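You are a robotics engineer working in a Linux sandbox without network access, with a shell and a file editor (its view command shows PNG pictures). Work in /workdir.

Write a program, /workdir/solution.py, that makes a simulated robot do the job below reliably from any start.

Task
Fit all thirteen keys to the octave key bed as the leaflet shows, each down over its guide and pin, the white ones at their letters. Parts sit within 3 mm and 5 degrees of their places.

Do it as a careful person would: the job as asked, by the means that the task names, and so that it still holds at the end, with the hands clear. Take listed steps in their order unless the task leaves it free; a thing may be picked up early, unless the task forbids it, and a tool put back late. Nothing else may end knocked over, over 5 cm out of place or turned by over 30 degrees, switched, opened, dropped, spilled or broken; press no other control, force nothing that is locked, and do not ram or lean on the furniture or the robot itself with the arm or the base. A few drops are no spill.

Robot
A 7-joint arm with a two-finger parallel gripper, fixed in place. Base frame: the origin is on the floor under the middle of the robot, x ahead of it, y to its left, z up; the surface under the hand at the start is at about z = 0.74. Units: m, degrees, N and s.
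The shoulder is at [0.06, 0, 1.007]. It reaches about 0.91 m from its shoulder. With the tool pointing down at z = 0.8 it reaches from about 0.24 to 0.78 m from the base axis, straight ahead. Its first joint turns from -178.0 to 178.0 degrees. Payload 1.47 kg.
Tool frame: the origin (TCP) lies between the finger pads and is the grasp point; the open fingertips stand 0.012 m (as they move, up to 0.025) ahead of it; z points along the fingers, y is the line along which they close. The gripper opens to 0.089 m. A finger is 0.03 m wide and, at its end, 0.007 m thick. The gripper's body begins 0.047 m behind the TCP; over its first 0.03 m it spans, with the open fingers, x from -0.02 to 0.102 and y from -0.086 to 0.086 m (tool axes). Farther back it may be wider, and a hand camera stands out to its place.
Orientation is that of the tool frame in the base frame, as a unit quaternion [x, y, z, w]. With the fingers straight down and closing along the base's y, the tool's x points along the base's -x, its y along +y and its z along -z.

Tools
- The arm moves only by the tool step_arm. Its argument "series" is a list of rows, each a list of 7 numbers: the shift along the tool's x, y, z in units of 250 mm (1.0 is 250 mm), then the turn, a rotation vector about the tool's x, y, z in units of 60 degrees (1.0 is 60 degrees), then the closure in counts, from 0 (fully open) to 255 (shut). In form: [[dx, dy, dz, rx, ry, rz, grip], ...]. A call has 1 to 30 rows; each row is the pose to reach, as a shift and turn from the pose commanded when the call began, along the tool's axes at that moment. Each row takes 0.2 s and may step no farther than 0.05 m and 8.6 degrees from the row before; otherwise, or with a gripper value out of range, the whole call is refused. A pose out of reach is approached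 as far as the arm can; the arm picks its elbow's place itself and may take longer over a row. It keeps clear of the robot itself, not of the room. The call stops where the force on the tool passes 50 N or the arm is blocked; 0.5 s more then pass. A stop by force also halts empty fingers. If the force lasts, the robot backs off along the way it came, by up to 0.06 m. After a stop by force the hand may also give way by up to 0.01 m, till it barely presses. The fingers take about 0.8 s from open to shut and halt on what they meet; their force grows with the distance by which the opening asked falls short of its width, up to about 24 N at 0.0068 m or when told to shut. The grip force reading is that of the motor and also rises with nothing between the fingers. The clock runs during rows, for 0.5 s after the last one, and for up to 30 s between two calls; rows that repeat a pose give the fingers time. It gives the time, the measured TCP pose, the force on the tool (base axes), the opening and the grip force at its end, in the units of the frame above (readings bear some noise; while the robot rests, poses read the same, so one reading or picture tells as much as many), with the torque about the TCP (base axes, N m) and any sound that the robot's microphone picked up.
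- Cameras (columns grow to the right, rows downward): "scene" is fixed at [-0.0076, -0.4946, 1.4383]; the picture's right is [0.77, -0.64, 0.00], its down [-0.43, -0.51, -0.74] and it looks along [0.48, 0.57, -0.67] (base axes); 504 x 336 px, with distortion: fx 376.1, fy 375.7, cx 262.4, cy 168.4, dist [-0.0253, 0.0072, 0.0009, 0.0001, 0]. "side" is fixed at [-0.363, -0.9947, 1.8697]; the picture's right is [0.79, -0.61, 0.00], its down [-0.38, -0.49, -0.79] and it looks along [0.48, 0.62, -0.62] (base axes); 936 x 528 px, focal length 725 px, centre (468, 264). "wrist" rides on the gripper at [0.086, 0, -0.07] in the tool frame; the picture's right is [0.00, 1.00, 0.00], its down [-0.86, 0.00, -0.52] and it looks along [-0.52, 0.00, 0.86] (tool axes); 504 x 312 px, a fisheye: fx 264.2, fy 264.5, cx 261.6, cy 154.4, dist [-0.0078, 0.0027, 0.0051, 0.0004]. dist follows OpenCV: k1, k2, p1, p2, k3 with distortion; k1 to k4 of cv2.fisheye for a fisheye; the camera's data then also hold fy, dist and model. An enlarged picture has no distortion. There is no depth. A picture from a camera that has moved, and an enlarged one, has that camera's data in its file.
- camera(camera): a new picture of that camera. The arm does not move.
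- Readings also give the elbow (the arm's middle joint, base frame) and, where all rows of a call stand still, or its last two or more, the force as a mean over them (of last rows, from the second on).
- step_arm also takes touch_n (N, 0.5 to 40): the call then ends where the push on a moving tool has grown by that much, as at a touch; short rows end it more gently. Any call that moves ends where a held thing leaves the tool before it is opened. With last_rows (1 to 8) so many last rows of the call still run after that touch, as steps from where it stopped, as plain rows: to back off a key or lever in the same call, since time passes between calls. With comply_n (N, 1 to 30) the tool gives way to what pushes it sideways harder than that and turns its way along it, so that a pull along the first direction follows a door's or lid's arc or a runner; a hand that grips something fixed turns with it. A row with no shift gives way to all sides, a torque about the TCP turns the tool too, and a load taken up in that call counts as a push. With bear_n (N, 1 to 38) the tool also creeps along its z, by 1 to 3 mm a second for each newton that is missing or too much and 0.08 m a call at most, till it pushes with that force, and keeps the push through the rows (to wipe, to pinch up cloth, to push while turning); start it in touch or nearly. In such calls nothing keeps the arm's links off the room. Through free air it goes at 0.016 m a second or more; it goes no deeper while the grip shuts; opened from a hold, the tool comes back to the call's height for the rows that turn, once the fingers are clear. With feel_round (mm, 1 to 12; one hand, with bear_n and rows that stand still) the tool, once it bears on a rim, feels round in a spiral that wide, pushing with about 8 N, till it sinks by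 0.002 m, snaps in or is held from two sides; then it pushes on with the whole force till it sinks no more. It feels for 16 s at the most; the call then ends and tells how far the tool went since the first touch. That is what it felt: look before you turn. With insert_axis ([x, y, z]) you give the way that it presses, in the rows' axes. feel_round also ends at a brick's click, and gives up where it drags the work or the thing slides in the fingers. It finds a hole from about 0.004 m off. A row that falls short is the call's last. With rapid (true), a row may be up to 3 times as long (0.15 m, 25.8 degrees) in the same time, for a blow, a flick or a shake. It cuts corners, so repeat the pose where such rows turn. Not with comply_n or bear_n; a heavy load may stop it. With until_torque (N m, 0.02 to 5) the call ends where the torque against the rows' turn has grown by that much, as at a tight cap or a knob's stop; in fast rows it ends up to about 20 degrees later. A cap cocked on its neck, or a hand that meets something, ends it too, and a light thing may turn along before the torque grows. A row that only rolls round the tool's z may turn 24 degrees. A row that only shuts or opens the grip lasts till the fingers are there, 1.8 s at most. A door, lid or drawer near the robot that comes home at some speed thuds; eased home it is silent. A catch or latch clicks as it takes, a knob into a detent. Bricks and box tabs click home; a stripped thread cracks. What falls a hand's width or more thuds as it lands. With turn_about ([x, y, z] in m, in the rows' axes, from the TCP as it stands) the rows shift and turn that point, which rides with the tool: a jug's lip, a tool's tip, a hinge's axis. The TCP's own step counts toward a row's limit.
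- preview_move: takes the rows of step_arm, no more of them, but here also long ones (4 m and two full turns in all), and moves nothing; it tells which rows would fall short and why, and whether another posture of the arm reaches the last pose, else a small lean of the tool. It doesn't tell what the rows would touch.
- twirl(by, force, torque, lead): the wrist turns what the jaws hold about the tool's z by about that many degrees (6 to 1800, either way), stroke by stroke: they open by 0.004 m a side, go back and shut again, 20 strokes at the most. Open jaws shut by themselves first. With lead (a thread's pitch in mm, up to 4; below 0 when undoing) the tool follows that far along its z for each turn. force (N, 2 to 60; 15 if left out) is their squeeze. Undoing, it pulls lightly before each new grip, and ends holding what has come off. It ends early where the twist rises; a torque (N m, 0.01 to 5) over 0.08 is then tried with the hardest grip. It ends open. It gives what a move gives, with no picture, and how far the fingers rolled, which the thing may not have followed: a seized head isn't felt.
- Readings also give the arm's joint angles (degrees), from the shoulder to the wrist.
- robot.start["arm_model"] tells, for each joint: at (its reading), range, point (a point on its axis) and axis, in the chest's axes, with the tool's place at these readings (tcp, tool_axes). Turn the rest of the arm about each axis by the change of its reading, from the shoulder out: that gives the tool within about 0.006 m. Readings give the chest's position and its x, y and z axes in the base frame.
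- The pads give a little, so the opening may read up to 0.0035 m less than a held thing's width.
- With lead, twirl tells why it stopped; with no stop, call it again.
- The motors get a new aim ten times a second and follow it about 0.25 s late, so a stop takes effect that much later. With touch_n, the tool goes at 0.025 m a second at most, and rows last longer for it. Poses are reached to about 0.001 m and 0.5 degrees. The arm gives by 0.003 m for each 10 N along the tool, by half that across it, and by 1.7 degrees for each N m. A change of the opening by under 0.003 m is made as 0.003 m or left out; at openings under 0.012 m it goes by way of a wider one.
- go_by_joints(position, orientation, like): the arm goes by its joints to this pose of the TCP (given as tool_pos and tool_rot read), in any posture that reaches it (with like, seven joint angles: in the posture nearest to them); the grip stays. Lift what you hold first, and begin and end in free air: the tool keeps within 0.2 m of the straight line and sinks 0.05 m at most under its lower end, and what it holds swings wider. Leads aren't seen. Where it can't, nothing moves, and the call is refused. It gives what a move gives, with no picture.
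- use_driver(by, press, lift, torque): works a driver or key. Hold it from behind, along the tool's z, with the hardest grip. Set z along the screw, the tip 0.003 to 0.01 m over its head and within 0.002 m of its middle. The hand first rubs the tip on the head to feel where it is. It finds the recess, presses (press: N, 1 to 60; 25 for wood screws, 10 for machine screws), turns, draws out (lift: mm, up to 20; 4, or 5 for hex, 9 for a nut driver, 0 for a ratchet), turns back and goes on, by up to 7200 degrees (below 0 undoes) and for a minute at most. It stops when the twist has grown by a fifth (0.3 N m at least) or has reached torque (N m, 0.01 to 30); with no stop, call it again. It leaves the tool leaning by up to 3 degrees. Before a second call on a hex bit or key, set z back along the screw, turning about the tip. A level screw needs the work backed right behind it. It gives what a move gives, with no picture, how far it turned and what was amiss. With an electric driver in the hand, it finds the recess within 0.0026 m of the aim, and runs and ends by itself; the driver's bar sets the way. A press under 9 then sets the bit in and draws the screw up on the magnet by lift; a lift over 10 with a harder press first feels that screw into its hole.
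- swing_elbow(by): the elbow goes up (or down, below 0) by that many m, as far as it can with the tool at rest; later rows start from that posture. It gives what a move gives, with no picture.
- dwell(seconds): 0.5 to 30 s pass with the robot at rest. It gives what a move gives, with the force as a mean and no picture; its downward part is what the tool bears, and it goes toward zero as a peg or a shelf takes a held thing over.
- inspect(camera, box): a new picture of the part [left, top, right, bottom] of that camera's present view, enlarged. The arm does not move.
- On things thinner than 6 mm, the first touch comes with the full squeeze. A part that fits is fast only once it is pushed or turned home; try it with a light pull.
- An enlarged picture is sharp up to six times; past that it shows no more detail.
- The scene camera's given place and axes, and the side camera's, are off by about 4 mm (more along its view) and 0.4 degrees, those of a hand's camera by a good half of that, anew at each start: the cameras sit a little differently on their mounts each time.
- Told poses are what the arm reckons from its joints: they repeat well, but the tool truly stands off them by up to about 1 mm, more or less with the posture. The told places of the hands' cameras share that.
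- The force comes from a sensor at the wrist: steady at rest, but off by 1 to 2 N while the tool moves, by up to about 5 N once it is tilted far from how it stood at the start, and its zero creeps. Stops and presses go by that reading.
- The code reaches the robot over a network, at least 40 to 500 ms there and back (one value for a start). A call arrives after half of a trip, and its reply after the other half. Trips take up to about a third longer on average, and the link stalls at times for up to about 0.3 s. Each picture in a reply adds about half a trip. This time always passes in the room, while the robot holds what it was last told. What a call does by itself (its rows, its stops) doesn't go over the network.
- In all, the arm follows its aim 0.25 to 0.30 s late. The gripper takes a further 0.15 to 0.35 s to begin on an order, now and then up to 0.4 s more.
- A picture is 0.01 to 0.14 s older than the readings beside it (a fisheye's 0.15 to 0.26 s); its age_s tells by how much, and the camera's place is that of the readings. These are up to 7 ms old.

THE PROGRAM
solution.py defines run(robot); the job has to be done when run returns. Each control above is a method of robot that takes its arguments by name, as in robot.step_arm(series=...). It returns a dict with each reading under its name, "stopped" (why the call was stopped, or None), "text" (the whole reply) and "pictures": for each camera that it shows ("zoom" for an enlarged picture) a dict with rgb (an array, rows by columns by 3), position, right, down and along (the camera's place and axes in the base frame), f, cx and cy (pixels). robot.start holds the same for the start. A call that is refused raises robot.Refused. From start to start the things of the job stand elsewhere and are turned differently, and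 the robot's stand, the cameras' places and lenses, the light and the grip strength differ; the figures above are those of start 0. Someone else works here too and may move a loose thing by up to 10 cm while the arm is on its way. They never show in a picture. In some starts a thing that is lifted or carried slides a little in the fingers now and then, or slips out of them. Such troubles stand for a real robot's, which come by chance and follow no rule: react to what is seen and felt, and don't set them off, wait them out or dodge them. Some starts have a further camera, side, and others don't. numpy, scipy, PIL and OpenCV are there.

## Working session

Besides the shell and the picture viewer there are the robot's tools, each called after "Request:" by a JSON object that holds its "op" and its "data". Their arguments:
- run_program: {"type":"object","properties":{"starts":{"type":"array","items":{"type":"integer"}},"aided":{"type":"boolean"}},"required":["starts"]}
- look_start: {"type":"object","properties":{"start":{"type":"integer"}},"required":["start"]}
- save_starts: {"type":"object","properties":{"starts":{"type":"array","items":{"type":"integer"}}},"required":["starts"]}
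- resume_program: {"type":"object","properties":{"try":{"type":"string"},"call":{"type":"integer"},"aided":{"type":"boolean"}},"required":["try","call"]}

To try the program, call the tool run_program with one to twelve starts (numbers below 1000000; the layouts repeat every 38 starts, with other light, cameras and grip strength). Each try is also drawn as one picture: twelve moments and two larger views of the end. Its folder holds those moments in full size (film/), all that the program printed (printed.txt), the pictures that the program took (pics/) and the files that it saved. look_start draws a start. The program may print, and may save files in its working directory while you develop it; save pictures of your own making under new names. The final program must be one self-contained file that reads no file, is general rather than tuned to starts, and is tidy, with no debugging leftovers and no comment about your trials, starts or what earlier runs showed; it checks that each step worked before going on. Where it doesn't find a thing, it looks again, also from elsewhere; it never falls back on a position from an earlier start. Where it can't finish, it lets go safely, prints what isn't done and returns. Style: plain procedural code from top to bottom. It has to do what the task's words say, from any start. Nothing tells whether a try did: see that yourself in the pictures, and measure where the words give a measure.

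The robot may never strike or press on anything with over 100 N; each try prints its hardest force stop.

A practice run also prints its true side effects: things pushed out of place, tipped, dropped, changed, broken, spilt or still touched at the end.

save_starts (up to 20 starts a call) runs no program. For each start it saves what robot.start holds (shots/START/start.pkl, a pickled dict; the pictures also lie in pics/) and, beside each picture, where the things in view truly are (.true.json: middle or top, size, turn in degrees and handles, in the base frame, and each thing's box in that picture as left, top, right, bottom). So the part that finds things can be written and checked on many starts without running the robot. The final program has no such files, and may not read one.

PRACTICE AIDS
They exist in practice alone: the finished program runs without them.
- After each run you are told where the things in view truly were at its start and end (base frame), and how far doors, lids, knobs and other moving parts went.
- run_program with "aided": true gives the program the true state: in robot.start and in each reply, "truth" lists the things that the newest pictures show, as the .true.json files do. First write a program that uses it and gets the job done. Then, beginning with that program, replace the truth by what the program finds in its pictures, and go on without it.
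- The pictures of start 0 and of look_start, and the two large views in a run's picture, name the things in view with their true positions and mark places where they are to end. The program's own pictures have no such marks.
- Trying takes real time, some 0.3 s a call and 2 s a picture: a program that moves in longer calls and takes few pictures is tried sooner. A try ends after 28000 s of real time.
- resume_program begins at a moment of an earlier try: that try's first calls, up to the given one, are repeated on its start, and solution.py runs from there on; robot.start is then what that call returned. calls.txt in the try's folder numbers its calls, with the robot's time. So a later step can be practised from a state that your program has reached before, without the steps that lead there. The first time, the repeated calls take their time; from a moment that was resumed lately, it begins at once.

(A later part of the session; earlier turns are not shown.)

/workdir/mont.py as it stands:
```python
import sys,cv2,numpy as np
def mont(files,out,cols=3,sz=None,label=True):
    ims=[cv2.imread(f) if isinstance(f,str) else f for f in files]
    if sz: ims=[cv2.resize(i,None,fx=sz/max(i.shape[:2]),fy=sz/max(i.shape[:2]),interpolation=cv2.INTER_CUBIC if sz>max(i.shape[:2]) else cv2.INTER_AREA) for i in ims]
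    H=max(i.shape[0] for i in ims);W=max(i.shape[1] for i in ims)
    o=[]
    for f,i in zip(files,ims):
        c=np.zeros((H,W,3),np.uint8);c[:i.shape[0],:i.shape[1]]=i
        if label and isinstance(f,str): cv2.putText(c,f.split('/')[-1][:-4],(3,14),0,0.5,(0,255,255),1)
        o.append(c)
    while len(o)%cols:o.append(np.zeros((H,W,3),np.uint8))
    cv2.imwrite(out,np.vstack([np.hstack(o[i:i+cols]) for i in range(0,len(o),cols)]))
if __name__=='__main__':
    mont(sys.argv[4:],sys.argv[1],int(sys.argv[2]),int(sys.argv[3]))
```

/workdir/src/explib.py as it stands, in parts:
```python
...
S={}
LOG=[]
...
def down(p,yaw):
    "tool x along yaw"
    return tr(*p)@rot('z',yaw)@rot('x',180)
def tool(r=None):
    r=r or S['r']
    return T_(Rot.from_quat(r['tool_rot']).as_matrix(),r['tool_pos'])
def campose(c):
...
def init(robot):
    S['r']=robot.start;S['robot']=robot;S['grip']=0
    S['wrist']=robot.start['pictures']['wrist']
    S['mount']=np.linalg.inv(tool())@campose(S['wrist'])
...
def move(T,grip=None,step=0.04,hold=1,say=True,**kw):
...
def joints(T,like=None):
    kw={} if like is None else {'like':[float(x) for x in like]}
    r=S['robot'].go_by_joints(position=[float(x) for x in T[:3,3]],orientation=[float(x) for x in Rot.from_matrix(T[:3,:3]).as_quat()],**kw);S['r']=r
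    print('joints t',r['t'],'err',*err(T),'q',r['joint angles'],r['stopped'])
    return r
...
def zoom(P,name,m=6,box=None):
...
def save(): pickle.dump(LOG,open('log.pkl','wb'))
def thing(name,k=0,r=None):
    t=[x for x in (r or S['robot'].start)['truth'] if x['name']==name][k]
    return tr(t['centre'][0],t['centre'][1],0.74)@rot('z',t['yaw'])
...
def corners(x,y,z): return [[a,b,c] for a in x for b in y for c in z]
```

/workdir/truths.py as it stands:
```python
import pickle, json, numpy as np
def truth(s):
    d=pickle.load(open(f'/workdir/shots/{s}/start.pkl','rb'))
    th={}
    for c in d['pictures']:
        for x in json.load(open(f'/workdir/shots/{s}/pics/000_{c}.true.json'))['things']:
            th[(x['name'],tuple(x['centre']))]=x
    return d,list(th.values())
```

View /workdir/tmp/m.png

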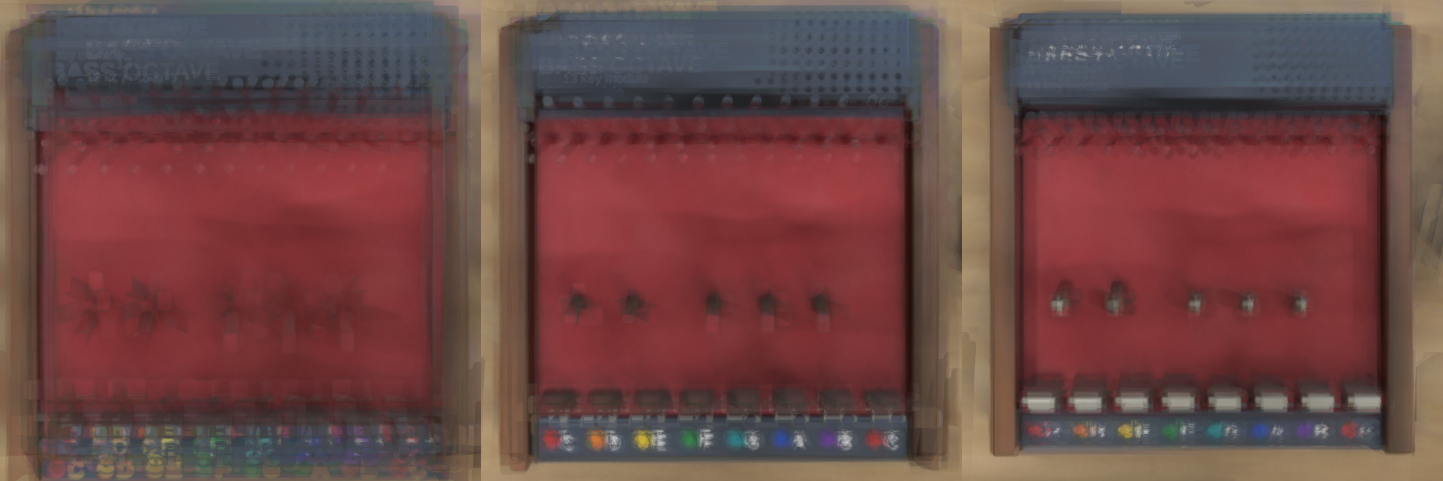

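```bash
cd /workdir; cat > src/fitlib.py <<'E'
# offline measuring tools (mm)
import numpy as np, cv2, pickle
from scipy.spatial.transform import Rotation as Rot
from scipy.optimize import least_squares
from scipy.ndimage import map_coordinates
def T_(R=np.eye(3),p=(0,0,0)):
    T=np.eye(4);T[:3,:3]=R;T[:3,3]=p;return T
def rot(ax,a): return T_(Rot.from_euler(ax,a,degrees=True).as_matrix())
def tr(x=0,y=0,z=0): return T_(p=(x,y,z))
def tw(v): return T_(Rot.from_rotvec(v[3:],degrees=True).as_matrix(),v[:3])
inv=np.linalg.inv
def pts(T,P): return np.asarray(P,float)@T[:3,:3].T+T[:3,3]
def campose(c):
    R=np.array([c['right'],c['down'],c['along']]).T
    u,_,v=np.linalg.svd(R); return T_(u@v,np.array(c['position'])*1000)
def proj(c,Q):
    if c.get('model')=='fisheye':
        r=np.hypot(Q[:,0],Q[:,1])+1e-9;th=np.arctan2(r,Q[:,2]);k=c['dist']
        td=th*(1+k[0]*th**2+k[1]*th**4+k[2]*th**6+k[3]*th**8)
        return np.stack([c['f']*td*Q[:,0]/r+c['cx'],c['fy']*td*Q[:,1]/r+c['cy']],1)
    return Q[:,:2]/Q[:,2:]*c['f']+[c['cx'],c['cy']]
def line(a,b,n):
    a=np.array(a,float);b=np.array(b,float);t=((np.arange(n)+.5)/n*.8+.1)[:,None]
    return np.hstack([a+(b-a)*t,np.tile((b-a)/np.linalg.norm(b-a),(n,1))])
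def circle(x,y,z,r,n):
    a=np.arange(n)*2*np.pi/n;c,s=np.cos(a),np.sin(a)
    return np.stack([x+r*c,y+r*s,z+0*a,-s,c,0*a],1)
def rect(x0,x1,y0,y1,z,nx,ny):
    return np.vstack([line((x0,y0,z),(x1,y0,z),nx),line((x1,y0,z),(x1,y1,z),ny),line((x1,y1,z),(x0,y1,z),nx),line((x0,y1,z),(x0,y0,z),ny)])
def visible(P,eye,boxes):
    B=np.array(boxes,float).reshape(-1,3,2);lo=B[:,:,0]+.25;hi=B[:,:,1]-.25
    d=(eye-P)[:,None,:]+1e-9
    a=(lo[None]-P[:,None])/d;b=(hi[None]-P[:,None])/d
    t0=np.minimum(a,b).max(2);t1=np.maximum(a,b).min(2)
    return ~((t0<t1)&(t1>0)&(t0<1)).any(1)
def assoc(pic,C,E,boxes,rng,ok=None):
    "C: camera in model frame"
    I=np.log(cv2.GaussianBlur(pic['rgb'].astype('f4'),(0,0),0.6)+25)**1
    I=np.sqrt(cv2.GaussianBlur(pic['rgb'].astype('f4'),(0,0),0.6)+25)
    Ci=inv(C);Q=pts(Ci,E[:,:3]);uv=proj(pic,Q);t=proj(pic,pts(Ci,E[:,:3]+.1*E[:,3:]))-uv;t/=np.linalg.norm(t,axis=1)[:,None]+1e-9
    n=np.stack([-t[:,1],t[:,0]],1)
    h,w=I.shape[:2]
    v=visible(E[:,:3],C[:3,3],boxes)&(uv>3).all(1)&(uv<[w-4,h-4]).all(1)&(Q[:,2]>0)
    if ok is not None:v&=ok
    s=np.arange(-rng-1,rng+1.01,.25)
    G=uv[:,None]+s[None,:,None]*n[:,None]
    pr=np.stack([map_coordinates(I[...,k],[G[...,1],G[...,0]],order=3,mode='nearest') for k in range(3)],-1)
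    g=np.linalg.norm(pr[:,4:]-pr[:,:-4],axis=-1);ss=s[2:-2]
    k=np.argmax(g*np.exp(-.5*(ss/rng)**2),1)
    r=np.arange(len(k))
    for _ in range(4):
        k=np.clip(k,1,len(ss)-2);k=k+(g[r,k+1]>g[r,k])-(g[r,k-1]>g[r,k])*1
    v&=(k>0)&(k<len(ss)-1);k=np.clip(k,1,len(ss)-2)
    a,b,c=g[r,k-1],g[r,k],g[r,k+1]
    off=ss[k]+.25*np.clip(.5*(a-c)/(a-2*b+c-1e-9),-1,1)
    v&=b>0.3
    return v,uv+off[:,None]*n,n,np.minimum(b/1.0,1)
def draw(pic,C,E,boxes,sc=2):
    im=cv2.resize(pic['rgb'][:,:,::-1],None,fx=sc,fy=sc,interpolation=cv2.INTER_CUBIC)
    v=visible(E[:,:3],C[:3,3],boxes);uv=proj(pic,pts(inv(C),E[v,:3]))
    for p in (uv+.5)*sc-.5: cv2.circle(im,(int(round(p[0]*16)),int(round(p[1]*16))),12,(0,255,0),-1,cv2.LINE_AA,4)
    return im
E
cat > /tmp/g.py <<'E'
import sys; sys.path.insert(0,'/workdir'); sys.path.insert(0,'/workdir/src')
from fitlib import *
from mont import mont
L=pickle.load(open('runs/005_start5/log.pkl','rb'))
d={l['name']:l for l in L}
B0=tr(498,22,740)@rot('z',-88)
def rectify(nm,z,x0,x1,y0,y1,sc=4):
    p=d[nm]['pic'];X,Y=np.meshgrid(np.arange(x0,x1,1/sc),np.arange(y1,y0,-1/sc))
    uv=proj(p,pts(inv(campose(p))@B0,np.stack([X,Y,0*X+z],-1).reshape(-1,3))).reshape(X.shape+(2,)).astype('f4')
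    im=cv2.remap(p['rgb'][:,:,::-1],uv[...,0],uv[...,1],cv2.INTER_CUBIC)
    for x in range(-120,121,10):
        u=int((x-x0)*sc);cv2.line(im,(u,0),(u,8),(0,255,0));cv2.putText(im,str(x),(u-10,20),0,.33,(0,255,0))
    for y in range(-120,121,10):
        u=int((y1-y)*sc);cv2.line(im,(0,u),(8,u),(0,255,0));cv2.putText(im,str(y),(10,u+3),0,.33,(0,255,0))
    return im
cv2.imwrite('tmp/m.png',np.vstack([rectify('bed0',45,-120,120,45,120),rectify('bed4',36.5,-120,120,-50,-20),rectify('bed4',36.5,-120,120,-100,-70),rectify('bed4',27,-120,120,-120,-85)]))
E
python3 /tmp/g.py
```

```text
(no output)
```

View /workdir/tmp/m.png

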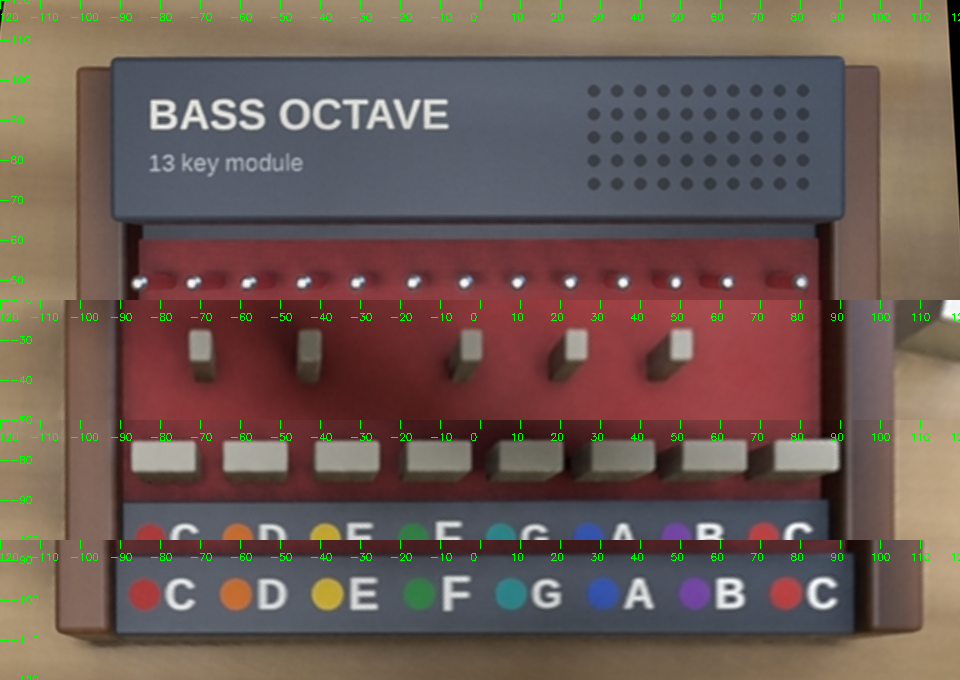

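```bash
cd /workdir; cat > /tmp/g.py <<'E'
import sys; sys.path.insert(0,'/workdir'); sys.path.insert(0,'/workdir/src')
from fitlib import *
from mont import mont
L=pickle.load(open('runs/005_start5/log.pkl','rb'))
d={l['name']:l for l in L}
B0=tr(498,22,740)@rot('z',-88)
G=dict(pitch=23.0,dx=-5.3,dy=-100.,dz=27.,dr=4.,gw=8.,gy0=-84.5,gy1=-76.7,gz=36.5,sw=2.6,sy0=-36.3,sy1=-28.8,sz=36.5,py=51.,pz=46.,pr=2.,
 bw=91.5,by0=66.5,by1=107.5,bz=45.,kx=28.6,ky=75.5,kp=5.8,kr=1.6,fy0=-109.8,fy1=-90.5,cw0=94.,cw1=107.,cz=33.,fz=21.,fy=64.)
sx=[-71.3,-43.7,-3.3,23.0,49.3]
for i,x in enumerate(sx):G[f's{i}']=x
px=[-85,-71.4,-57.7,-44,-30.2,-16.5,-3.5,9.6,22.7,36,49,62,80.3]
for i,x in enumerate(px):G[f'p{i}']=x
def model(g):
    E=[];B=[];grp=[]
    def add(e,k):E.append(e);grp.extend([k]*len(e))
    for i in range(8):
        x=(i-3.5)*g['pitch']
        add(circle(x+g['dx'],g['dy'],g['dz'],g['dr'],12),0)
        add(rect(x-g['gw'],x+g['gw'],g['gy0'],g['gy1'],g['gz'],4,2),1);B.append([x-g['gw'],x+g['gw'],g['gy0'],g['gy1'],0,g['gz']])
    for i in range(5):
        x=g[f's{i}'];add(rect(x-g['sw'],x+g['sw'],g['sy0'],g['sy1'],g['sz'],2,3),2);B.append([x-g['sw'],x+g['sw'],g['sy0'],g['sy1'],0,g['sz']])
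    for i in range(13): add(circle(g[f'p{i}'],g['py'],g['pz'],g['pr'],8),3)
    add(rect(-g['bw'],g['bw'],g['by0'],g['by1'],g['bz'],20,8),4);B.append([-g['bw'],g['bw'],g['by0'],g['by1'],0,g['bz']])
    for i in range(10):
        for j in range(5): add(circle(g['kx']+i*g['kp'],g['ky']+j*g['kp'],g['bz'],g['kr'],4),5)
    add(line((-88,g['fy0'],g['dz']),(88,g['fy0'],g['dz']),20),6);add(line((-88,g['fy1'],g['dz']),(88,g['fy1'],g['dz']),20),6);B.append([-94,94,g['fy0'],g['fy1'],0,g['dz']])
    for s in(-1,1):
        for w in('cw0','cw1'):add(line((s*g[w],-110,g['cz']),(s*g[w],60,g['cz']),20),7)
        B.append([*sorted([s*g['cw0'],s*g['cw1']]),-110,110,0,g['cz']])
    add(line((-88,g['fy'],g['fz']),(88,g['fy'],g['fz']),20),8)
    return np.vstack(E),B,np.array(grp)
names=[f'bed{i}' for i in range(10)]+[f'bedq{i}' for i in range(4)]+['pins','guides','sguides']
pose=list(range(10))+[0]*4+[10]*3
keys=list(G)
x=np.r_[[G[k] for k in keys],np.zeros(3),np.zeros(6),np.zeros(66)];nk=len(keys)
def cams(x):
    Bw=B0@tr(x[nk],x[nk+1])@rot('z',x[nk+2]);H=tw(x[nk+3:nk+9])
    return [inv(Bw)@campose(d[n]['pic'])@H@tw(x[nk+9+6*p:nk+15+6*p]) for n,p in zip(names,pose)]
x0=x.copy()
for it,(rng,groups,use) in enumerate([(7,[0,1,4],10),(5,[0,1,2,4],10),(3,range(9),14),(2.5,range(9),14),(2.5,range(9),17),(2,range(9),17),(2,range(9),17)]):
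    E,B,grp=model(dict(zip(keys,x)))
    A=[assoc(d[n]['pic'],C,E,B,rng*max(1,d[n]['pic']['f']/600),np.isin(grp,list(groups))) for n,C in list(zip(names,cams(x)))[:use]]
    def res(x):
        E,B,grp=model(dict(zip(keys,x)));o=[]
        for n,C,(v,q,nn,w) in zip(names,cams(x),A):
            o.append(((proj(d[n]['pic'],pts(inv(C),E[v,:3]))-q[v])*nn[v]).sum(1)*w[v]/.5)
        return np.r_[np.concatenate(o),(x[:nk]-x0[:nk])/(3 if it>1 else .5),x[nk+3:nk+9]/[3,3,3,.3,.3,.3]]
    def pri(x): return (x[nk+9:].reshape(-1,6)/[.1,.1,.1,.015,.015,.015]).ravel()
    for _ in range(3):
        r=res(x);J=np.array([(res(x+1e-4*e)-r)/1e-4 for e in np.eye(len(x))]).T
        w=1/(1+(r/(rng*.6))**2);w[-nk-6:]=1
        Jp=np.array([(pri(x+1e-4*e)-pri(x))/1e-4 for e in np.eye(len(x))]).T
        x=x-np.linalg.solve(J.T@(J*w[:,None])+Jp.T@Jp+1e-6*np.eye(len(x)),J.T@(w*r)+Jp.T@pri(x))
    print(it,np.median(abs(r))*.5,np.round(x[nk:nk+9],2))
print({k:round(float(v),2) for k,v in zip(keys,x)})
print(np.round(x[nk+9:].reshape(-1,6),2))
pickle.dump((dict(zip(keys,x)),x[nk:]),open('tmp/bedfit.pkl','wb'))
E,B,grp=model(dict(zip(keys,x)));C=cams(x)
mont([draw(d[names[i]]['pic'],C[i],E,B,1.5) for i in (1,4)],'tmp/m.png',2)
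E
time python3 /tmp/g.py
```

```text
0 0.3094079566990978 [ 0.23  0.91  0.17  0.4  -1.51 -1.42 -0.11  0.08 -0.12]
1 0.19948892999105156 [ 0.19  1.01  0.21  0.12 -1.48 -1.45 -0.1   0.14 -0.15]
2 0.3108575165324656 [ 0.16  0.48 -0.19  0.96 -2.18 -4.23 -0.13 -0.04  0.26]
3 0.19474102899690066 [ 0.12  0.55 -0.01  0.65 -2.22 -5.01 -0.1   0.03  0.1 ]
4 0.19453399095016113 [ 0.11  0.54  0.01  0.66 -2.15 -5.15 -0.08  0.03  0.09]
5 0.1773362920492674 [ 0.1   0.54  0.02  0.64 -2.11 -5.26 -0.07  0.03  0.08]
6 0.17435707173062076 [ 0.1   0.53  0.02  0.64 -2.1  -5.27 -0.07  0.03  0.08]
{'pitch': 23.59, 'dx': -5.03, 'dy': -101.75, 'dz': 24.04, 'dr': 4.08, 'gw': 8.32, 'gy0': -85.75, 'gy1': -77.62, 'gz': 34.28, 'sw': 2.85, 'sy0': -36.63, 'sy1': -28.61, 'sz': 34.23, 'py': 52.03, 'pz': 43.52, 'pr': 1.65, 'bw': 94.77, 'by0': 68.5, 'by1': 109.97, 'bz': 42.06, 'kx': 29.93, 'ky': 77.16, 'kp': 6.0, 'kr': 1.55, 'fy0': -111.46, 'fy1': -91.36, 'cw0': 96.64, 'cw1': 109.53, 'cz': 28.23, 'fz': 24.96, 'fy': 63.43, 's0': -73.07, 's1': -44.88, 's2': -3.37, 's3': 23.56, 's4': 50.6, 'p0': -86.75, 'p1': -72.85, 'p2': -58.74, 'p3': -44.6, 'p4': -30.79, 'p5': -16.42, 'p6': -3.19, 'p7': 10.3, 'p8': 23.64, 'p9': 37.19, 'p10': 50.72, 'p11': 64.05, 'p12': 82.79}
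[[-0.16 -0.11  0.01  0.02 -0.02 -0.01]
 [ 0.17  0.    0.03 -0.01  0.02 -0.01]
 [-0.24  0.1   0.1  -0.01 -0.02 -0.01]
 [-0.09  0.09  0.04 -0.   -0.    0.  ]
 [ 0.07  0.04  0.02 -0.    0.01  0.01]
 [ 0.2   0.   -0.12  0.01  0.01  0.  ]
 [-0.04  0.    0.09 -0.01  0.   -0.  ]
 [-0.04 -0.02 -0.18 -0.   -0.    0.  ]
 [ 0.28 -0.02 -0.09 -0.    0.03 -0.  ]
 [-0.07 -0.09  0.1   0.   -0.02  0.01]
 [-0.07 -0.01 -0.01  0.01 -0.01  0.01]]
real	0m8.353s
user	0m10.580s
sys	0m0.140s
```

View /workdir/tmp/m.png

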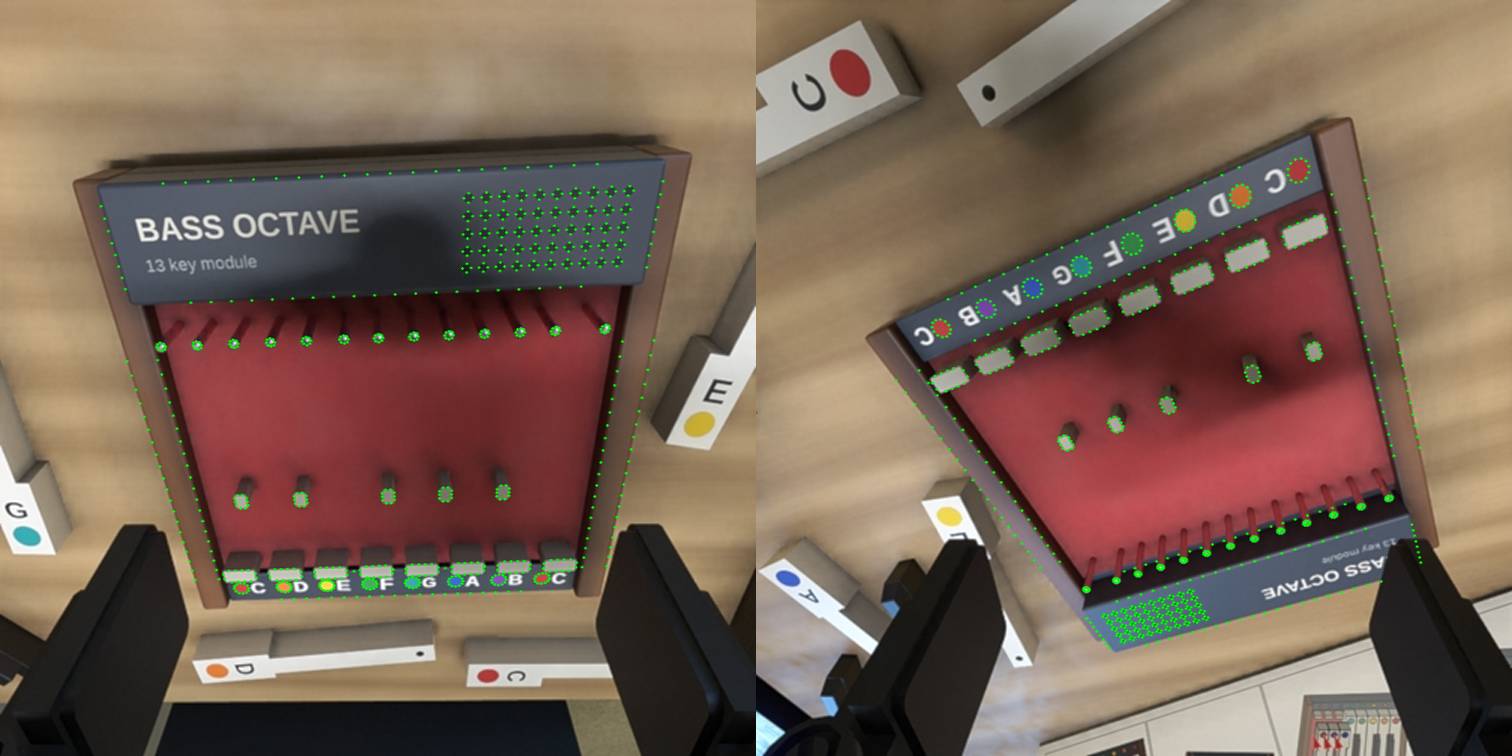

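```bash
cd /workdir; cat > /tmp/e.py <<'E'
def aim(target,dist,yaw,elev,roll=0):
    T=down((0,0,0),yaw)@rot('y',elev)@rot('x',roll)
    C=T@S['mount']
    T[:3,3]=np.array(target)-C[:3,2]*dist-C[:3,3]
    return T
def run(robot):
    init(robot)
    joints(down((0.45,0.02,0.98),0),[0,0,0,110,0,70,0])
    for nm in ('low c note key','d note key','e note key','f note key','g note key','b note key','high c note key'):
        K=thing(nm);L=0.075
        yk=np.degrees(np.arctan2(K[1,1],K[0,1]));yk=(yk+90)%180-90
        for j,(yaw,el,d) in enumerate(((yk,20,0.18),(yk-60*np.sign(yk),10,.18))):
            T=aim(K[:3,3]+[0,0,0.02],d,yaw,el);move(T,say=False)
            zoom(pts(K,corners((-.012,.012),(-L,L),(0,.03))),f'{nm}_{j}')
        move(down(tool()[:3,3]+[0,0,0.06],0),say=False)
    sc=campose(robot.start['pictures']['scene'])
    for nm,k,y,z,g in (('f note key',0,-0.047,0.02-0.008+0.025,170),('sharp key',4,0,0.031-0.009+0.025,200)):
        K=thing(nm,k)
        G=K@tr(0,y,z)@rot('z',90)@rot('x',180)
        move(tr(z=0.1)@G,grip=g,say=False)
        move(tr(z=0.02)@G,say=False);move(G,touch_n=4,say=False)
        move(G,grip=255,hold=6,say=False)
        move(tr(z=0.1)@G,say=False)
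        H=np.linalg.inv(G)@K
        move(down((0.42,-0.36,1.1),-40),say=False)
        V=down((0.44,-0.38,1.17),-40)@rot('y',80)
        move(V)
        for j,VV in enumerate((down((0.40,-0.36,1.22),-40)@rot('y',135),down((0.38,-0.38,1.24),-50)@rot('y',160))):
            move(VV)
            c=robot.start['pictures']['scene']
            L=0.075 if 'note' in nm else 0.051
            for i,ys in enumerate(((-L,L),(-L,-L+.045))):
                Q=pts(np.linalg.inv(sc)@tool()@H,corners((-.012,.012),ys,(0,.02)))
                uv=Q[:,:2]/Q[:,2:]*c['f']+[c['cx'],c['cy']]
                box=[int(x) for x in np.clip(np.r_[uv.min(0)-10,uv.max(0)+10],0,[504,336,504,336])]
                try:r=robot.inspect(camera='scene',box=box)
                except robot.Refused as e: print(e);continue
                LOG.append(dict(name=f'{nm}under{j}{i}',pic=r['pictures']['zoom'],tool=tool(),H=H))
        move(V,say=False);move(down((0.42,-0.36,1.1),-40),say=False)
        move(tr(z=0.1)@G,say=False)
        move(tr(z=0.02)@G,say=False);move(G,touch_n=3,say=False);move(tool(),grip=g,hold=4,say=False);move(tr(z=0.1)@G,say=False)
    save()
E
cat src/explib.py /tmp/e.py > solution.py
```

```text
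(no output)
```

Request:
{"op": "run_program", "data": {"starts": [5], "aided": true}}

```text
start 5: the program ran to its end; ended at 143 s after 76 calls; force stops 0; side effects: none; picture: runs/007_start5/film.png
truly, at the start (base frame, m): octave key bed middle [0.498, 0.022, 0.762], turned -88.0 degrees; low c note key middle [0.308, -0.1, 0.75], turned 180.0 degrees; d note key middle [0.322, 0.071, 0.75], turned -173.0 degrees; e note key middle [0.557, -0.132, 0.75], turned -100.0 degrees; f note key middle [0.371, -0.246, 0.75], turned -95.0 degrees; g note key middle [0.491, 0.213, 0.75], turned -91.0 degrees; a note key middle [0.565, -0.236, 0.75], turned -83.0 degrees; b note key middle [0.428, 0.342, 0.75], turned -92.0 degrees; high c note key middle [0.637, 0.305, 0.75], turned -86.0 degrees; sharp key middle [0.549, 0.26, 0.755], turned -95.0 degrees; sharp key middle [0.345, 0.277, 0.755], turned 127.0 degrees; sharp key middle [0.578, -0.189, 0.755], turned -95.0 degrees; sharp key middle [0.64, -0.306, 0.755], turned -116.0 degrees; sharp key middle [0.359, -0.201, 0.755], turned -90.0 degrees; key module leaflet middle [0.812, 0.014, 0.873], turned -81.0 degrees
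truly, at the end (base frame, m): octave key bed middle [0.498, 0.022, 0.762], turned -88.0 degrees; low c note key middle [0.308, -0.1, 0.75], turned 180.0 degrees; d note key middle [0.322, 0.071, 0.75], turned -173.0 degrees; e note key middle [0.557, -0.132, 0.75], turned -100.0 degrees; f note key middle [0.371, -0.246, 0.75], turned -95.0 degrees; g note key middle [0.491, 0.213, 0.75], turned -91.0 degrees; a note key middle [0.565, -0.236, 0.75], turned -83.0 degrees; b note key middle [0.428, 0.342, 0.75], turned -92.0 degrees; high c note key middle [0.637, 0.305, 0.75], turned -86.0 degrees; sharp key middle [0.549, 0.26, 0.755], turned -95.0 degrees; sharp key middle [0.345, 0.277, 0.755], turned 127.0 degrees; sharp key middle [0.578, -0.189, 0.755], turned -95.0 degrees; sharp key middle [0.64, -0.306, 0.755], turned -116.0 degrees; sharp key middle [0.359, -0.201, 0.755], turned -90.0 degrees
truly, parts that move: notebook cover turns from 0 (shut) to 178 (open) degrees: -0 at the start, -0 to -0 on the way, -0 at the end
joints t 3.6 err [-0.1  0.1  0. ] [-0.11  0.11  0.  ] q [3.8, -15.8, -0.8, 131.1, -0.3, 64.5, 3.2] None
low c note key_0 [237, 35, 287, 263] 545.0 250.9 265.5 (504, 504, 3)
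low c note key_1 [146, 77, 365, 225] 553.6 267.7 260.1 (504, 504, 3)
d note key_0 [236, 36, 286, 264] 545.0 253.1 262.8 (504, 504, 3)
d note key_1 [157, 76, 377, 225] 550.3 237.7 261.3 (504, 504, 3)
e note key_0 [238, 34, 288, 262] 544.7 248.6 268.0 (504, 504, 3)
e note key_1 [156, 76, 374, 224] 556.0 242.9 262.6 (504, 504, 3)
f note key_0 [237, 32, 287, 261] 541.9 250.9 271.7 (504, 504, 3)
f note key_1 [156, 75, 375, 223] 552.7 241.7 264.9 (504, 504, 3)
g note key_0 [236, 35, 286, 263] 545.0 253.1 265.5 (504, 504, 3)
g note key_1 [157, 76, 376, 224] 553.3 239.0 262.5 (504, 504, 3)
b note key_0 [236, 34, 286, 262] 545.0 253.1 267.9 (504, 504, 3)
b note key_1 [156, 78, 375, 225] 554.2 241.6 258.9 (504, 504, 3)
high c note key_0 [238, 34, 288, 263] 541.9 248.6 266.6 (504, 504, 3)
high c note key_1 [146, 76, 365, 225] 553.0 267.7 261.3 (504, 504, 3)
move t 81.9 err [-0.47  0.74 -0.34] [-0.28 -0.25  0.18] q [17.3, -27.9, -47.9, 144.2, 30.0, -33.2, -44.1] F [-0.2, -0.4, -0.2] op 0.0223 28.4 None
move t 84.3 err [ 0.24 -0.79  0.04] [ 0.21  0.06 -0.05] q [69.4, -51.9, -103.1, 136.7, -33.8, -94.0, -42.5] F [-0.2, 0.0, -0.7] op 0.0223 27.7 None
move t 87.1 err [ 0.31 -0.54 -0.11] [-0.01  0.42  0.05] q [79.4, -75.9, -100.2, 113.9, -63.7, -94.8, -57.8] F [-0.2, -0.2, -0.4] op 0.0223 28.4 None
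move t 119.4 err [-1.11  0.13  0.04] [-0.12 -0.06 -0.11] q [14.6, -26.7, -46.9, 144.8, 26.1, -32.5, -40.0] F [-0.3, 0.0, -0.1] op 0.0108 28.7 None
move t 121.9 err [-0.72  0.36  0.44] [-0.18  0.03 -0.05] q [69.8, -51.5, -103.5, 136.4, -33.3, -94.3, -42.0] F [-0.1, 0.1, -0.6] op 0.0108 28.1 None
move t 124.7 err [ 0.63 -0.73  0.09] [0.05 0.06 0.14] q [79.2, -75.4, -100.3, 114.2, -63.2, -94.9, -57.7] F [-0.3, 0.3, -0.8] op 0.0108 28.3 None
```

```bash
cd /workdir; python3 -c "
import pickle,cv2
from mont import mont
L=pickle.load(open('runs/007_start5/log.pkl','rb'))
d={l['name']:l['pic']['rgb'][:,:,::-1] for l in L}
ks=[k for k in d if 'under' in k];print(ks,[(l['pic']['f'],l['pic']['rgb'].shape) for l in L if 'under' in l['name']])
import numpy as np
mont([np.uint8(255*(d[k]/255.)**(0.5 if 'sharp' in k else 1)) for k in ks if k[-2]=='1'],'tmp/m.png',4,400)
"
```

```text
['f note keyunder00', 'f note keyunder01', 'f note keyunder10', 'f note keyunder11', 'sharp keyunder00', 'sharp keyunder01', 'sharp keyunder10', 'sharp keyunder11'] [(879.8, (332, 504, 3)), (1707.0, (332, 504, 3)), (944.0, (332, 504, 3)), (1684.6, (332, 504, 3)), (1088.9, (332, 504, 3)), (1730.0, (332, 504, 3)), (1145.6, (332, 504, 3)), (1641.5, (332, 504, 3))]
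```

View /workdir/tmp/m.png

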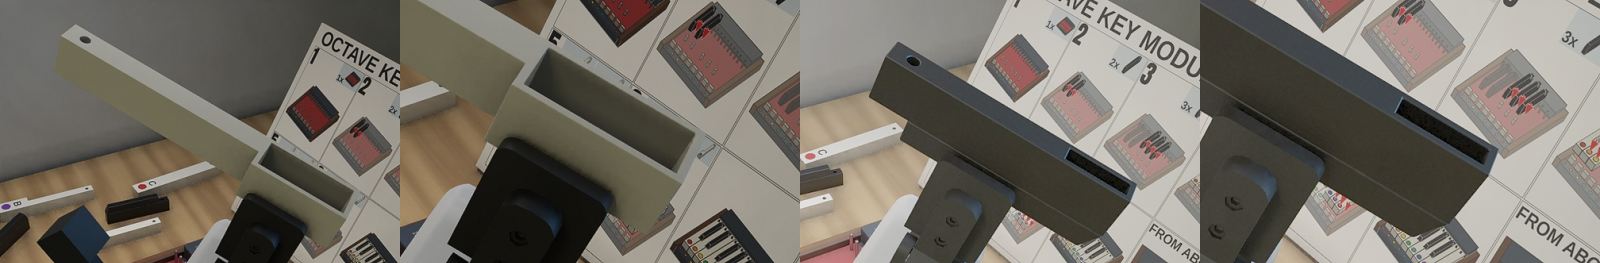

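```bash
cd /workdir; cat > /tmp/g.py <<'E'
import sys; sys.path.insert(0,'/workdir'); sys.path.insert(0,'/workdir/src')
from fitlib import *
from mont import mont
d={l['name']:l for f in('005','007') for l in pickle.load(open(f'runs/{f}_start5/log.pkl','rb'))}
H=tw([0.64,-2.1,-5.27,-0.07,0.03,0.08])
def fit(model,G,K0,names,show=False,rngs=(5,3,2,1.5,1.5),sig=1.):
    keys=list(G);nk=len(keys)
    x=np.r_[[G[k] for k in keys],np.zeros(4),np.zeros(3*len(names))];x0=x.copy()
    def cams(x):
        K=K0@tr(x[nk],x[nk+1],x[nk+3])@rot('z',x[nk+2])
        return [inv(K)@campose(d[n]['pic'])@H@tr(*x[nk+4+3*i:nk+7+3*i]) for i,n in enumerate(names)]
    for it,rng in enumerate(rngs):
        E,B=model(dict(zip(keys,x)))
        A=[assoc(d[n]['pic'],C,E,B,rng*d[n]['pic']['f']/550) for n,C in zip(names,cams(x))]
        def res(x):
            E,B=model(dict(zip(keys,x)));o=[]
            for n,C,(v,q,nn,w) in zip(names,cams(x),A):
                o.append(((proj(d[n]['pic'],pts(inv(C),E[v,:3]))-q[v])*nn[v]).sum(1)*w[v]/.5)
            return np.concatenate(o)
        P=np.r_[np.ones(nk)/(sig if it>0 else .05),0.01,0.01,0.01,1/.3,np.ones(3*len(names))/.15]**2
        for _ in range(3):
            r=res(x);J=np.array([(res(x+1e-4*e)-r)/1e-4 for e in np.eye(len(x))]).T
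            w=1/(1+(r/(rng*.6))**2)
            x=x-np.linalg.solve(J.T@(J*w[:,None])+np.diag(P),J.T@(w*r)+P*(x-x0))
    print(names[0],round(np.median(abs(r))*.5,2),np.round(x[nk:nk+4],2),{k:round(float(v),2) for k,v in zip(keys,x)})
    E,B=model(dict(zip(keys,x)))
    return [draw(d[n]['pic'],C,E,B,1.) for n,C in zip(names,cams(x))]
def white(g):
    w,L,s,a,b,h=g['w'],g['L'],g['s'],g['a'],g['b'],g['h']
    E=[]
    for z in (0,h):
        E+=[line((-w,-L,z),(w,-L,z),8),line((-w,-L,z),(-w,s,z),12),line((w,-L,z),(w,s,z),12),line((a,s,z),(a,L,z),25),line((b,s,z),(b,L,z),25),line((a,L,z),(b,L,z),6)]
        if G['a']>-10:E.append(line((-w,s,z),(a,s,z),3))
        if G['b']<10:E.append(line((w,s,z),(b,s,z),3))
    for x,y in((-w,-L),(w,-L),(a,L),(b,L)):E.append(line((x,y,0),(x,y,h),5))
    E+=[circle(0,g['dy'],h,g['dr'],20),circle(g['hx'],g['hy'],h,g['hr'],12)]
    return np.vstack(E),[[-w,w,-L,s,0,h],[a,b,s-1,L,0,h]]
p=165/7;sx=[-73.07,-44.79,-3.37,23.57,50.51]
T={'low c note key':(308,-100,180,None,0),'d note key':(322,71,-173,0,1),'e note key':(557,-132,-100,1,None),'f note key':(371,-246,-95,None,2),'g note key':(491,213,-91,2,3),'a note key':(565,-236,-83,3,4),'b note key':(428,342,-92,4,None),'high c note key':(637,305,-86,None,None)}
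ims=[]
for i,(nm,(x,y,yaw,l,r)) in enumerate(T.items()):
    c=(i-3.5)*p;a=-11.3 if l is None else sx[l]+7-c;b=11.3 if r is None else sx[r]-7-c
    G=dict(w=11.3,L=75,s=-27.5,a=a,b=b,h=20,dy=-63,dr=7,hx=(a+b)/2,hy=67,hr=2.5)
    names=[n for n in d if n.startswith(nm) and 'under' not in n]
    o=fit(white,G,tr(x,y,740)@rot('z',yaw),names)
    if i==5:ims+=o[1:2]
def sharp(g):
    w,L,h,H_,u,t,y0,y1,y2=[g[k] for k in('w','L','h','H','u','t','y0','y1','y2')]
    E=[rect(-w,w,-L,L,0,6,20),rect(-w,w,-L,L,h,6,20),rect(-t,t,y0,y1,H_,6,20),circle(0,g['hy'],h,g['hr'],12)]
    for s in(-1,1):
        E+=[line((s*w,-L,0),(s*w,-L,h),5),line((s*w,L,0),(s*w,L,h),5),line((s*u,y2,h),(s*t,y0,H_),4),line((s*u,y1,h),(s*t,y1,H_),4)]
    return np.vstack(E),[[-w,w,-L,L,0,h],[-t,t,y0,y1,h-1,H_]]
G=dict(w=5.9,L=50.5,h=20,H=31,u=5,t=4.7,y0=-46,y1=34,y2=-50,hy=42.5,hr=2.5)
ims+=fit(sharp,G,tr(359,-201,740)@rot('z',-90),[n for n in d if n.startswith('sharp key4')],sig=2)
mont(ims,'tmp/m.png',4)
E
time python3 /tmp/g.py
```

```text
low c note key_0 0.06 [-0.56  0.48 -0.25 -0.04] {'w': 11.3, 'L': 75.03, 's': -27.04, 'a': -11.33, 'b': 2.7, 'h': 19.52, 'dy': -62.11, 'dr': 6.91, 'hx': -4.33, 'hy': 66.07, 'hr': 2.39}
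d note key_0 0.05 [-0.35 -0.1  -0.24 -0.08] {'w': 11.35, 'L': 75.01, 's': -26.95, 'a': -7.28, 'b': 7.32, 'h': 19.73, 'dy': -62.12, 'dr': 6.95, 'hx': 0.0, 'hy': 66.05, 'hr': 2.38}
e note key_0 0.06 [ 0.45 -0.03 -0.25 -0.04] {'w': 11.25, 'L': 74.94, 's': -26.98, 'a': -2.67, 'b': 11.21, 'h': 19.47, 'dy': -62.19, 'dr': 6.95, 'hx': 4.26, 'hy': 66.04, 'hr': 2.47}
f note key_0 0.1 [ 0.58  0.61 -0.19 -0.35] {'w': 11.34, 'L': 75.24, 's': -27.06, 'a': -11.28, 'b': 1.65, 'h': 19.12, 'dy': -62.41, 'dr': 6.97, 'hx': -4.84, 'hy': 66.28, 'hr': 2.43}
g note key_0 0.06 [ 0.78 -0.29 -0.59 -0.33] {'w': 11.38, 'L': 75.1, 's': -26.94, 'a': -8.42, 'b': 5.0, 'h': 19.75, 'dy': -62.14, 'dr': 6.95, 'hx': -1.68, 'hy': 66.1, 'hr': 2.38}
a note key0_0 0.09 [-0.16  0.27 -0.43  0.16] {'w': 11.32, 'L': 74.86, 's': -26.87, 'a': -5.04, 'b': 8.38, 'h': 19.81, 'dy': -61.88, 'dr': 6.92, 'hx': 1.65, 'hy': 65.92, 'hr': 2.32}
b note key_0 0.11 [ 0.35  0.82 -0.24 -0.16] {'w': 11.31, 'L': 74.83, 's': -26.9, 'a': -1.65, 'b': 11.16, 'h': 19.64, 'dy': -62.07, 'dr': 6.94, 'hx': 4.81, 'hy': 65.99, 'hr': 2.48}
high c note key_0 0.09 [-0.1  -0.08 -0.05  0.07] {'w': 11.3, 'L': 74.86, 's': -27.5, 'a': -11.22, 'b': 11.27, 'h': 19.35, 'dy': -62.18, 'dr': 6.93, 'hx': 0.01, 'hy': 66.04, 'hr': 2.51}
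sharp key4_0 0.32 [-0.08 -0.19 -0.2  -0.07] {'w': 5.03, 'L': 50.33, 'h': 19.52, 'H': 31.21, 'u': 5.67, 't': 4.62, 'y0': -45.07, 'y1': 32.92, 'y2': -50.2, 'hy': 41.42, 'hr': 2.79}
real	0m4.902s
user	0m4.399s
sys	0m0.408s
```

View /workdir/tmp/m.png

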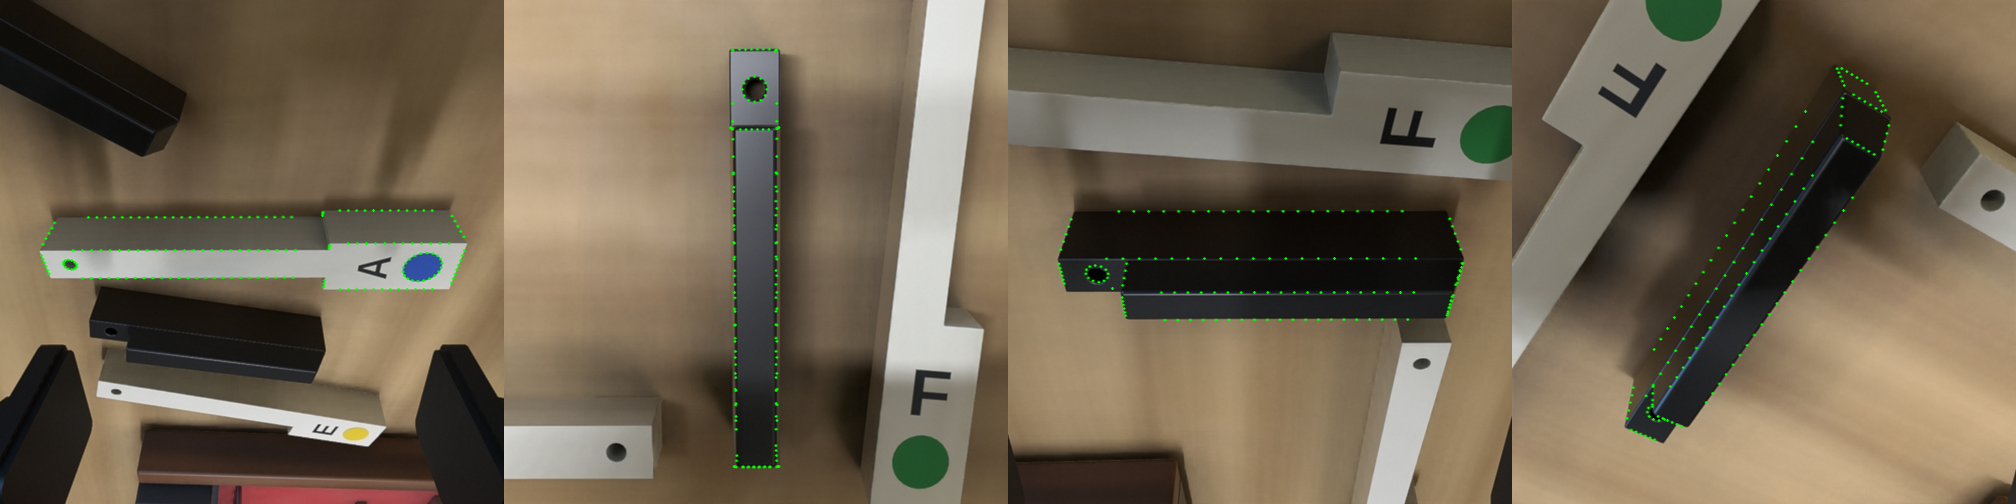

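```bash
cd /workdir; cat > /tmp/h.py <<'E'
import sys; sys.path.insert(0,'/workdir'); sys.path.insert(0,'/workdir/src')
from fitlib import *
from mont import mont
d={l['name']:l for f in('005','006','007') for l in pickle.load(open(f'runs/{f}_start5/log.pkl','rb'))}
g=lambda a:np.uint8(255*(a[:,:,::-1]/255.)**.5)
H=tw([0.64,-2.1,-5.27,-0.07,0.03,0.08])
K=tr(359,-201,740)@rot('z',-90)@tr(-.08,-.19,-.07)@rot('z',-.2)
def rectify(nm,o,u,v,nu,nv,sc=10):
    p=d[nm]['pic'];U,V=np.meshgrid(np.arange(0,nu,1/sc),np.arange(0,nv,1/sc))
    P=np.array(o)+U[...,None]*np.array(u)+V[...,None]*np.array(v)
    uv=proj(p,pts(inv(campose(p)@H)@K,P.reshape(-1,3))).reshape(U.shape+(2,)).astype('f4')
    im=g(cv2.remap(p['rgb'],uv[...,0],uv[...,1],cv2.INTER_CUBIC))
    for x in range(nu):cv2.line(im,(x*sc,0),(x*sc,8 if x%5==0 else 3),(0,255,0))
    for x in range(nv):cv2.line(im,(0,x*sc),(8 if x%5==0 else 3,x*sc),(0,255,0))
    return im
mont([rectify('sharp key4_0',(-10,55,19.5),(1,0,0),(0,-1,0),20,40),rectify('sharp key4_-150',(-10,-50.4,35),(1,0,0),(0,0,-1),20,40),d['sharp keyheldzoom']['pic']['rgb'][150:350,205:305].repeat(2,0).repeat(2,1)[:,:,::-1]*2,
 rectify('sharp key4_-90',(-5.5,55,35),(0,-1,0),(0,0,-1),30,40)[:,:200],rectify('sharp key4_-90',(-5.5,40,35),(0,-1,0),(0,0,-1),20,40),rectify('sharp key4_-90',(-5.5,-35,35),(0,-1,0),(0,0,-1),20,40)],'tmp/m.png',6)
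E
python3 /tmp/h.py
```

```text
(no output)
```

View /workdir/tmp/m.png

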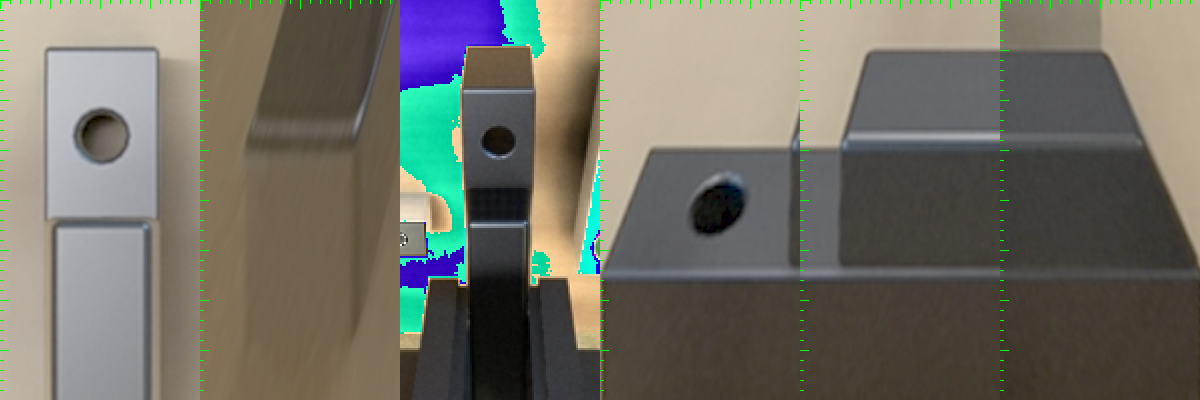

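```bash
cd /workdir; cat > /tmp/h.py <<'E'
import sys; sys.path.insert(0,'/workdir'); sys.path.insert(0,'/workdir/src')
from fitlib import *
from truths import truth
from mont import mont
for s in range(0,38,5):
    d,th=truth(s)
    T=T_(Rot.from_quat(d['tool_rot']).as_matrix(),np.array(d['tool_pos'])*1000)
    M=inv(T)@campose(d['pictures']['wrist']);w=d['pictures']['wrist']
    print(s,np.round(M[:3,3],2),np.round(Rot.from_matrix(M[:3,:3]).as_euler('ZXY',degrees=True),2),w['f'],w['cx'],w['cy'],w['dist'])
def top(s,cam,z,x0=-300,x1=1200,y0=-500,y1=1100,sc=.3):
    d,th=truth(s);c=d['pictures'][cam]
    X,Y=np.meshgrid(np.arange(x0,x1,1/sc),np.arange(y1,y0,-1/sc))
    uv=proj(c,pts(inv(campose(c)),np.stack([X,Y,0*X+z],-1).reshape(-1,3))).reshape(X.shape+(2,)).astype('f4')
    im=cv2.remap(c['rgb'][:,:,::-1],uv[...,0],uv[...,1],cv2.INTER_LINEAR)
    im=np.uint8(255*(im/255.)**.6)
    for y in range(y0,y1,100):
        u=int((y1-y)*sc);cv2.line(im,(0,u),(8,u),(0,255,0));cv2.putText(im,str(y),(10,u+3),0,.33,(0,255,0))
    for y in range(x0,x1,200):
        u=int((y-x0)*sc);cv2.line(im,(u,0),(u,8),(0,255,0));cv2.putText(im,str(y),(u-10,20),0,.33,(0,255,0))
    return im
mont([top(26,'scene',740),top(26,'scene',0),top(22,'scene',740),top(22,'scene',0)],'tmp/m.png',4)
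E
python3 /tmp/h.py
```

```text
0 [ 85.9   0.3 -69.7] [ 8.999e+01 -3.113e+01 -7.000e-02] 264.2 261.6 154.4 [-0.0078  0.0027  0.0051  0.0004]
5 [ 85.1    0.13 -69.5 ] [ 90.09 -31.13  -0.  ] 264.2 261.6 154.4 [-0.0078  0.0027  0.0051  0.0004]
10 [ 85.56   0.34 -69.87] [ 90.06 -31.18   0.1 ] 264.2 261.6 154.4 [-0.0078  0.0027  0.0051  0.0004]
15 [ 85.5  -0.1 -70. ] [ 8.997e+01 -3.113e+01  1.000e-02] 264.2 261.6 154.4 [-0.0078  0.0027  0.0051  0.0004]
20 [ 85.36  -0.2  -69.87] [ 9.001e+01 -3.110e+01  2.000e-02] 264.2 261.6 154.4 [-0.0078  0.0027  0.0051  0.0004]
25 [ 86.1   -0.13 -69.6 ] [ 8.998e+01 -3.121e+01  1.000e-02] 264.2 261.6 154.4 [-0.0078  0.0027  0.0051  0.0004]
30 [ 85.5  -0.2 -69.7] [ 8.994e+01 -3.113e+01 -4.000e-02] 264.2 261.6 154.4 [-0.0078  0.0027  0.0051  0.0004]
35 [ 85.9  -0.2 -69.4] [ 8.988e+01 -3.118e+01 -5.000e-02] 264.2 261.6 154.4 [-0.0078  0.0027  0.0051  0.0004]
```

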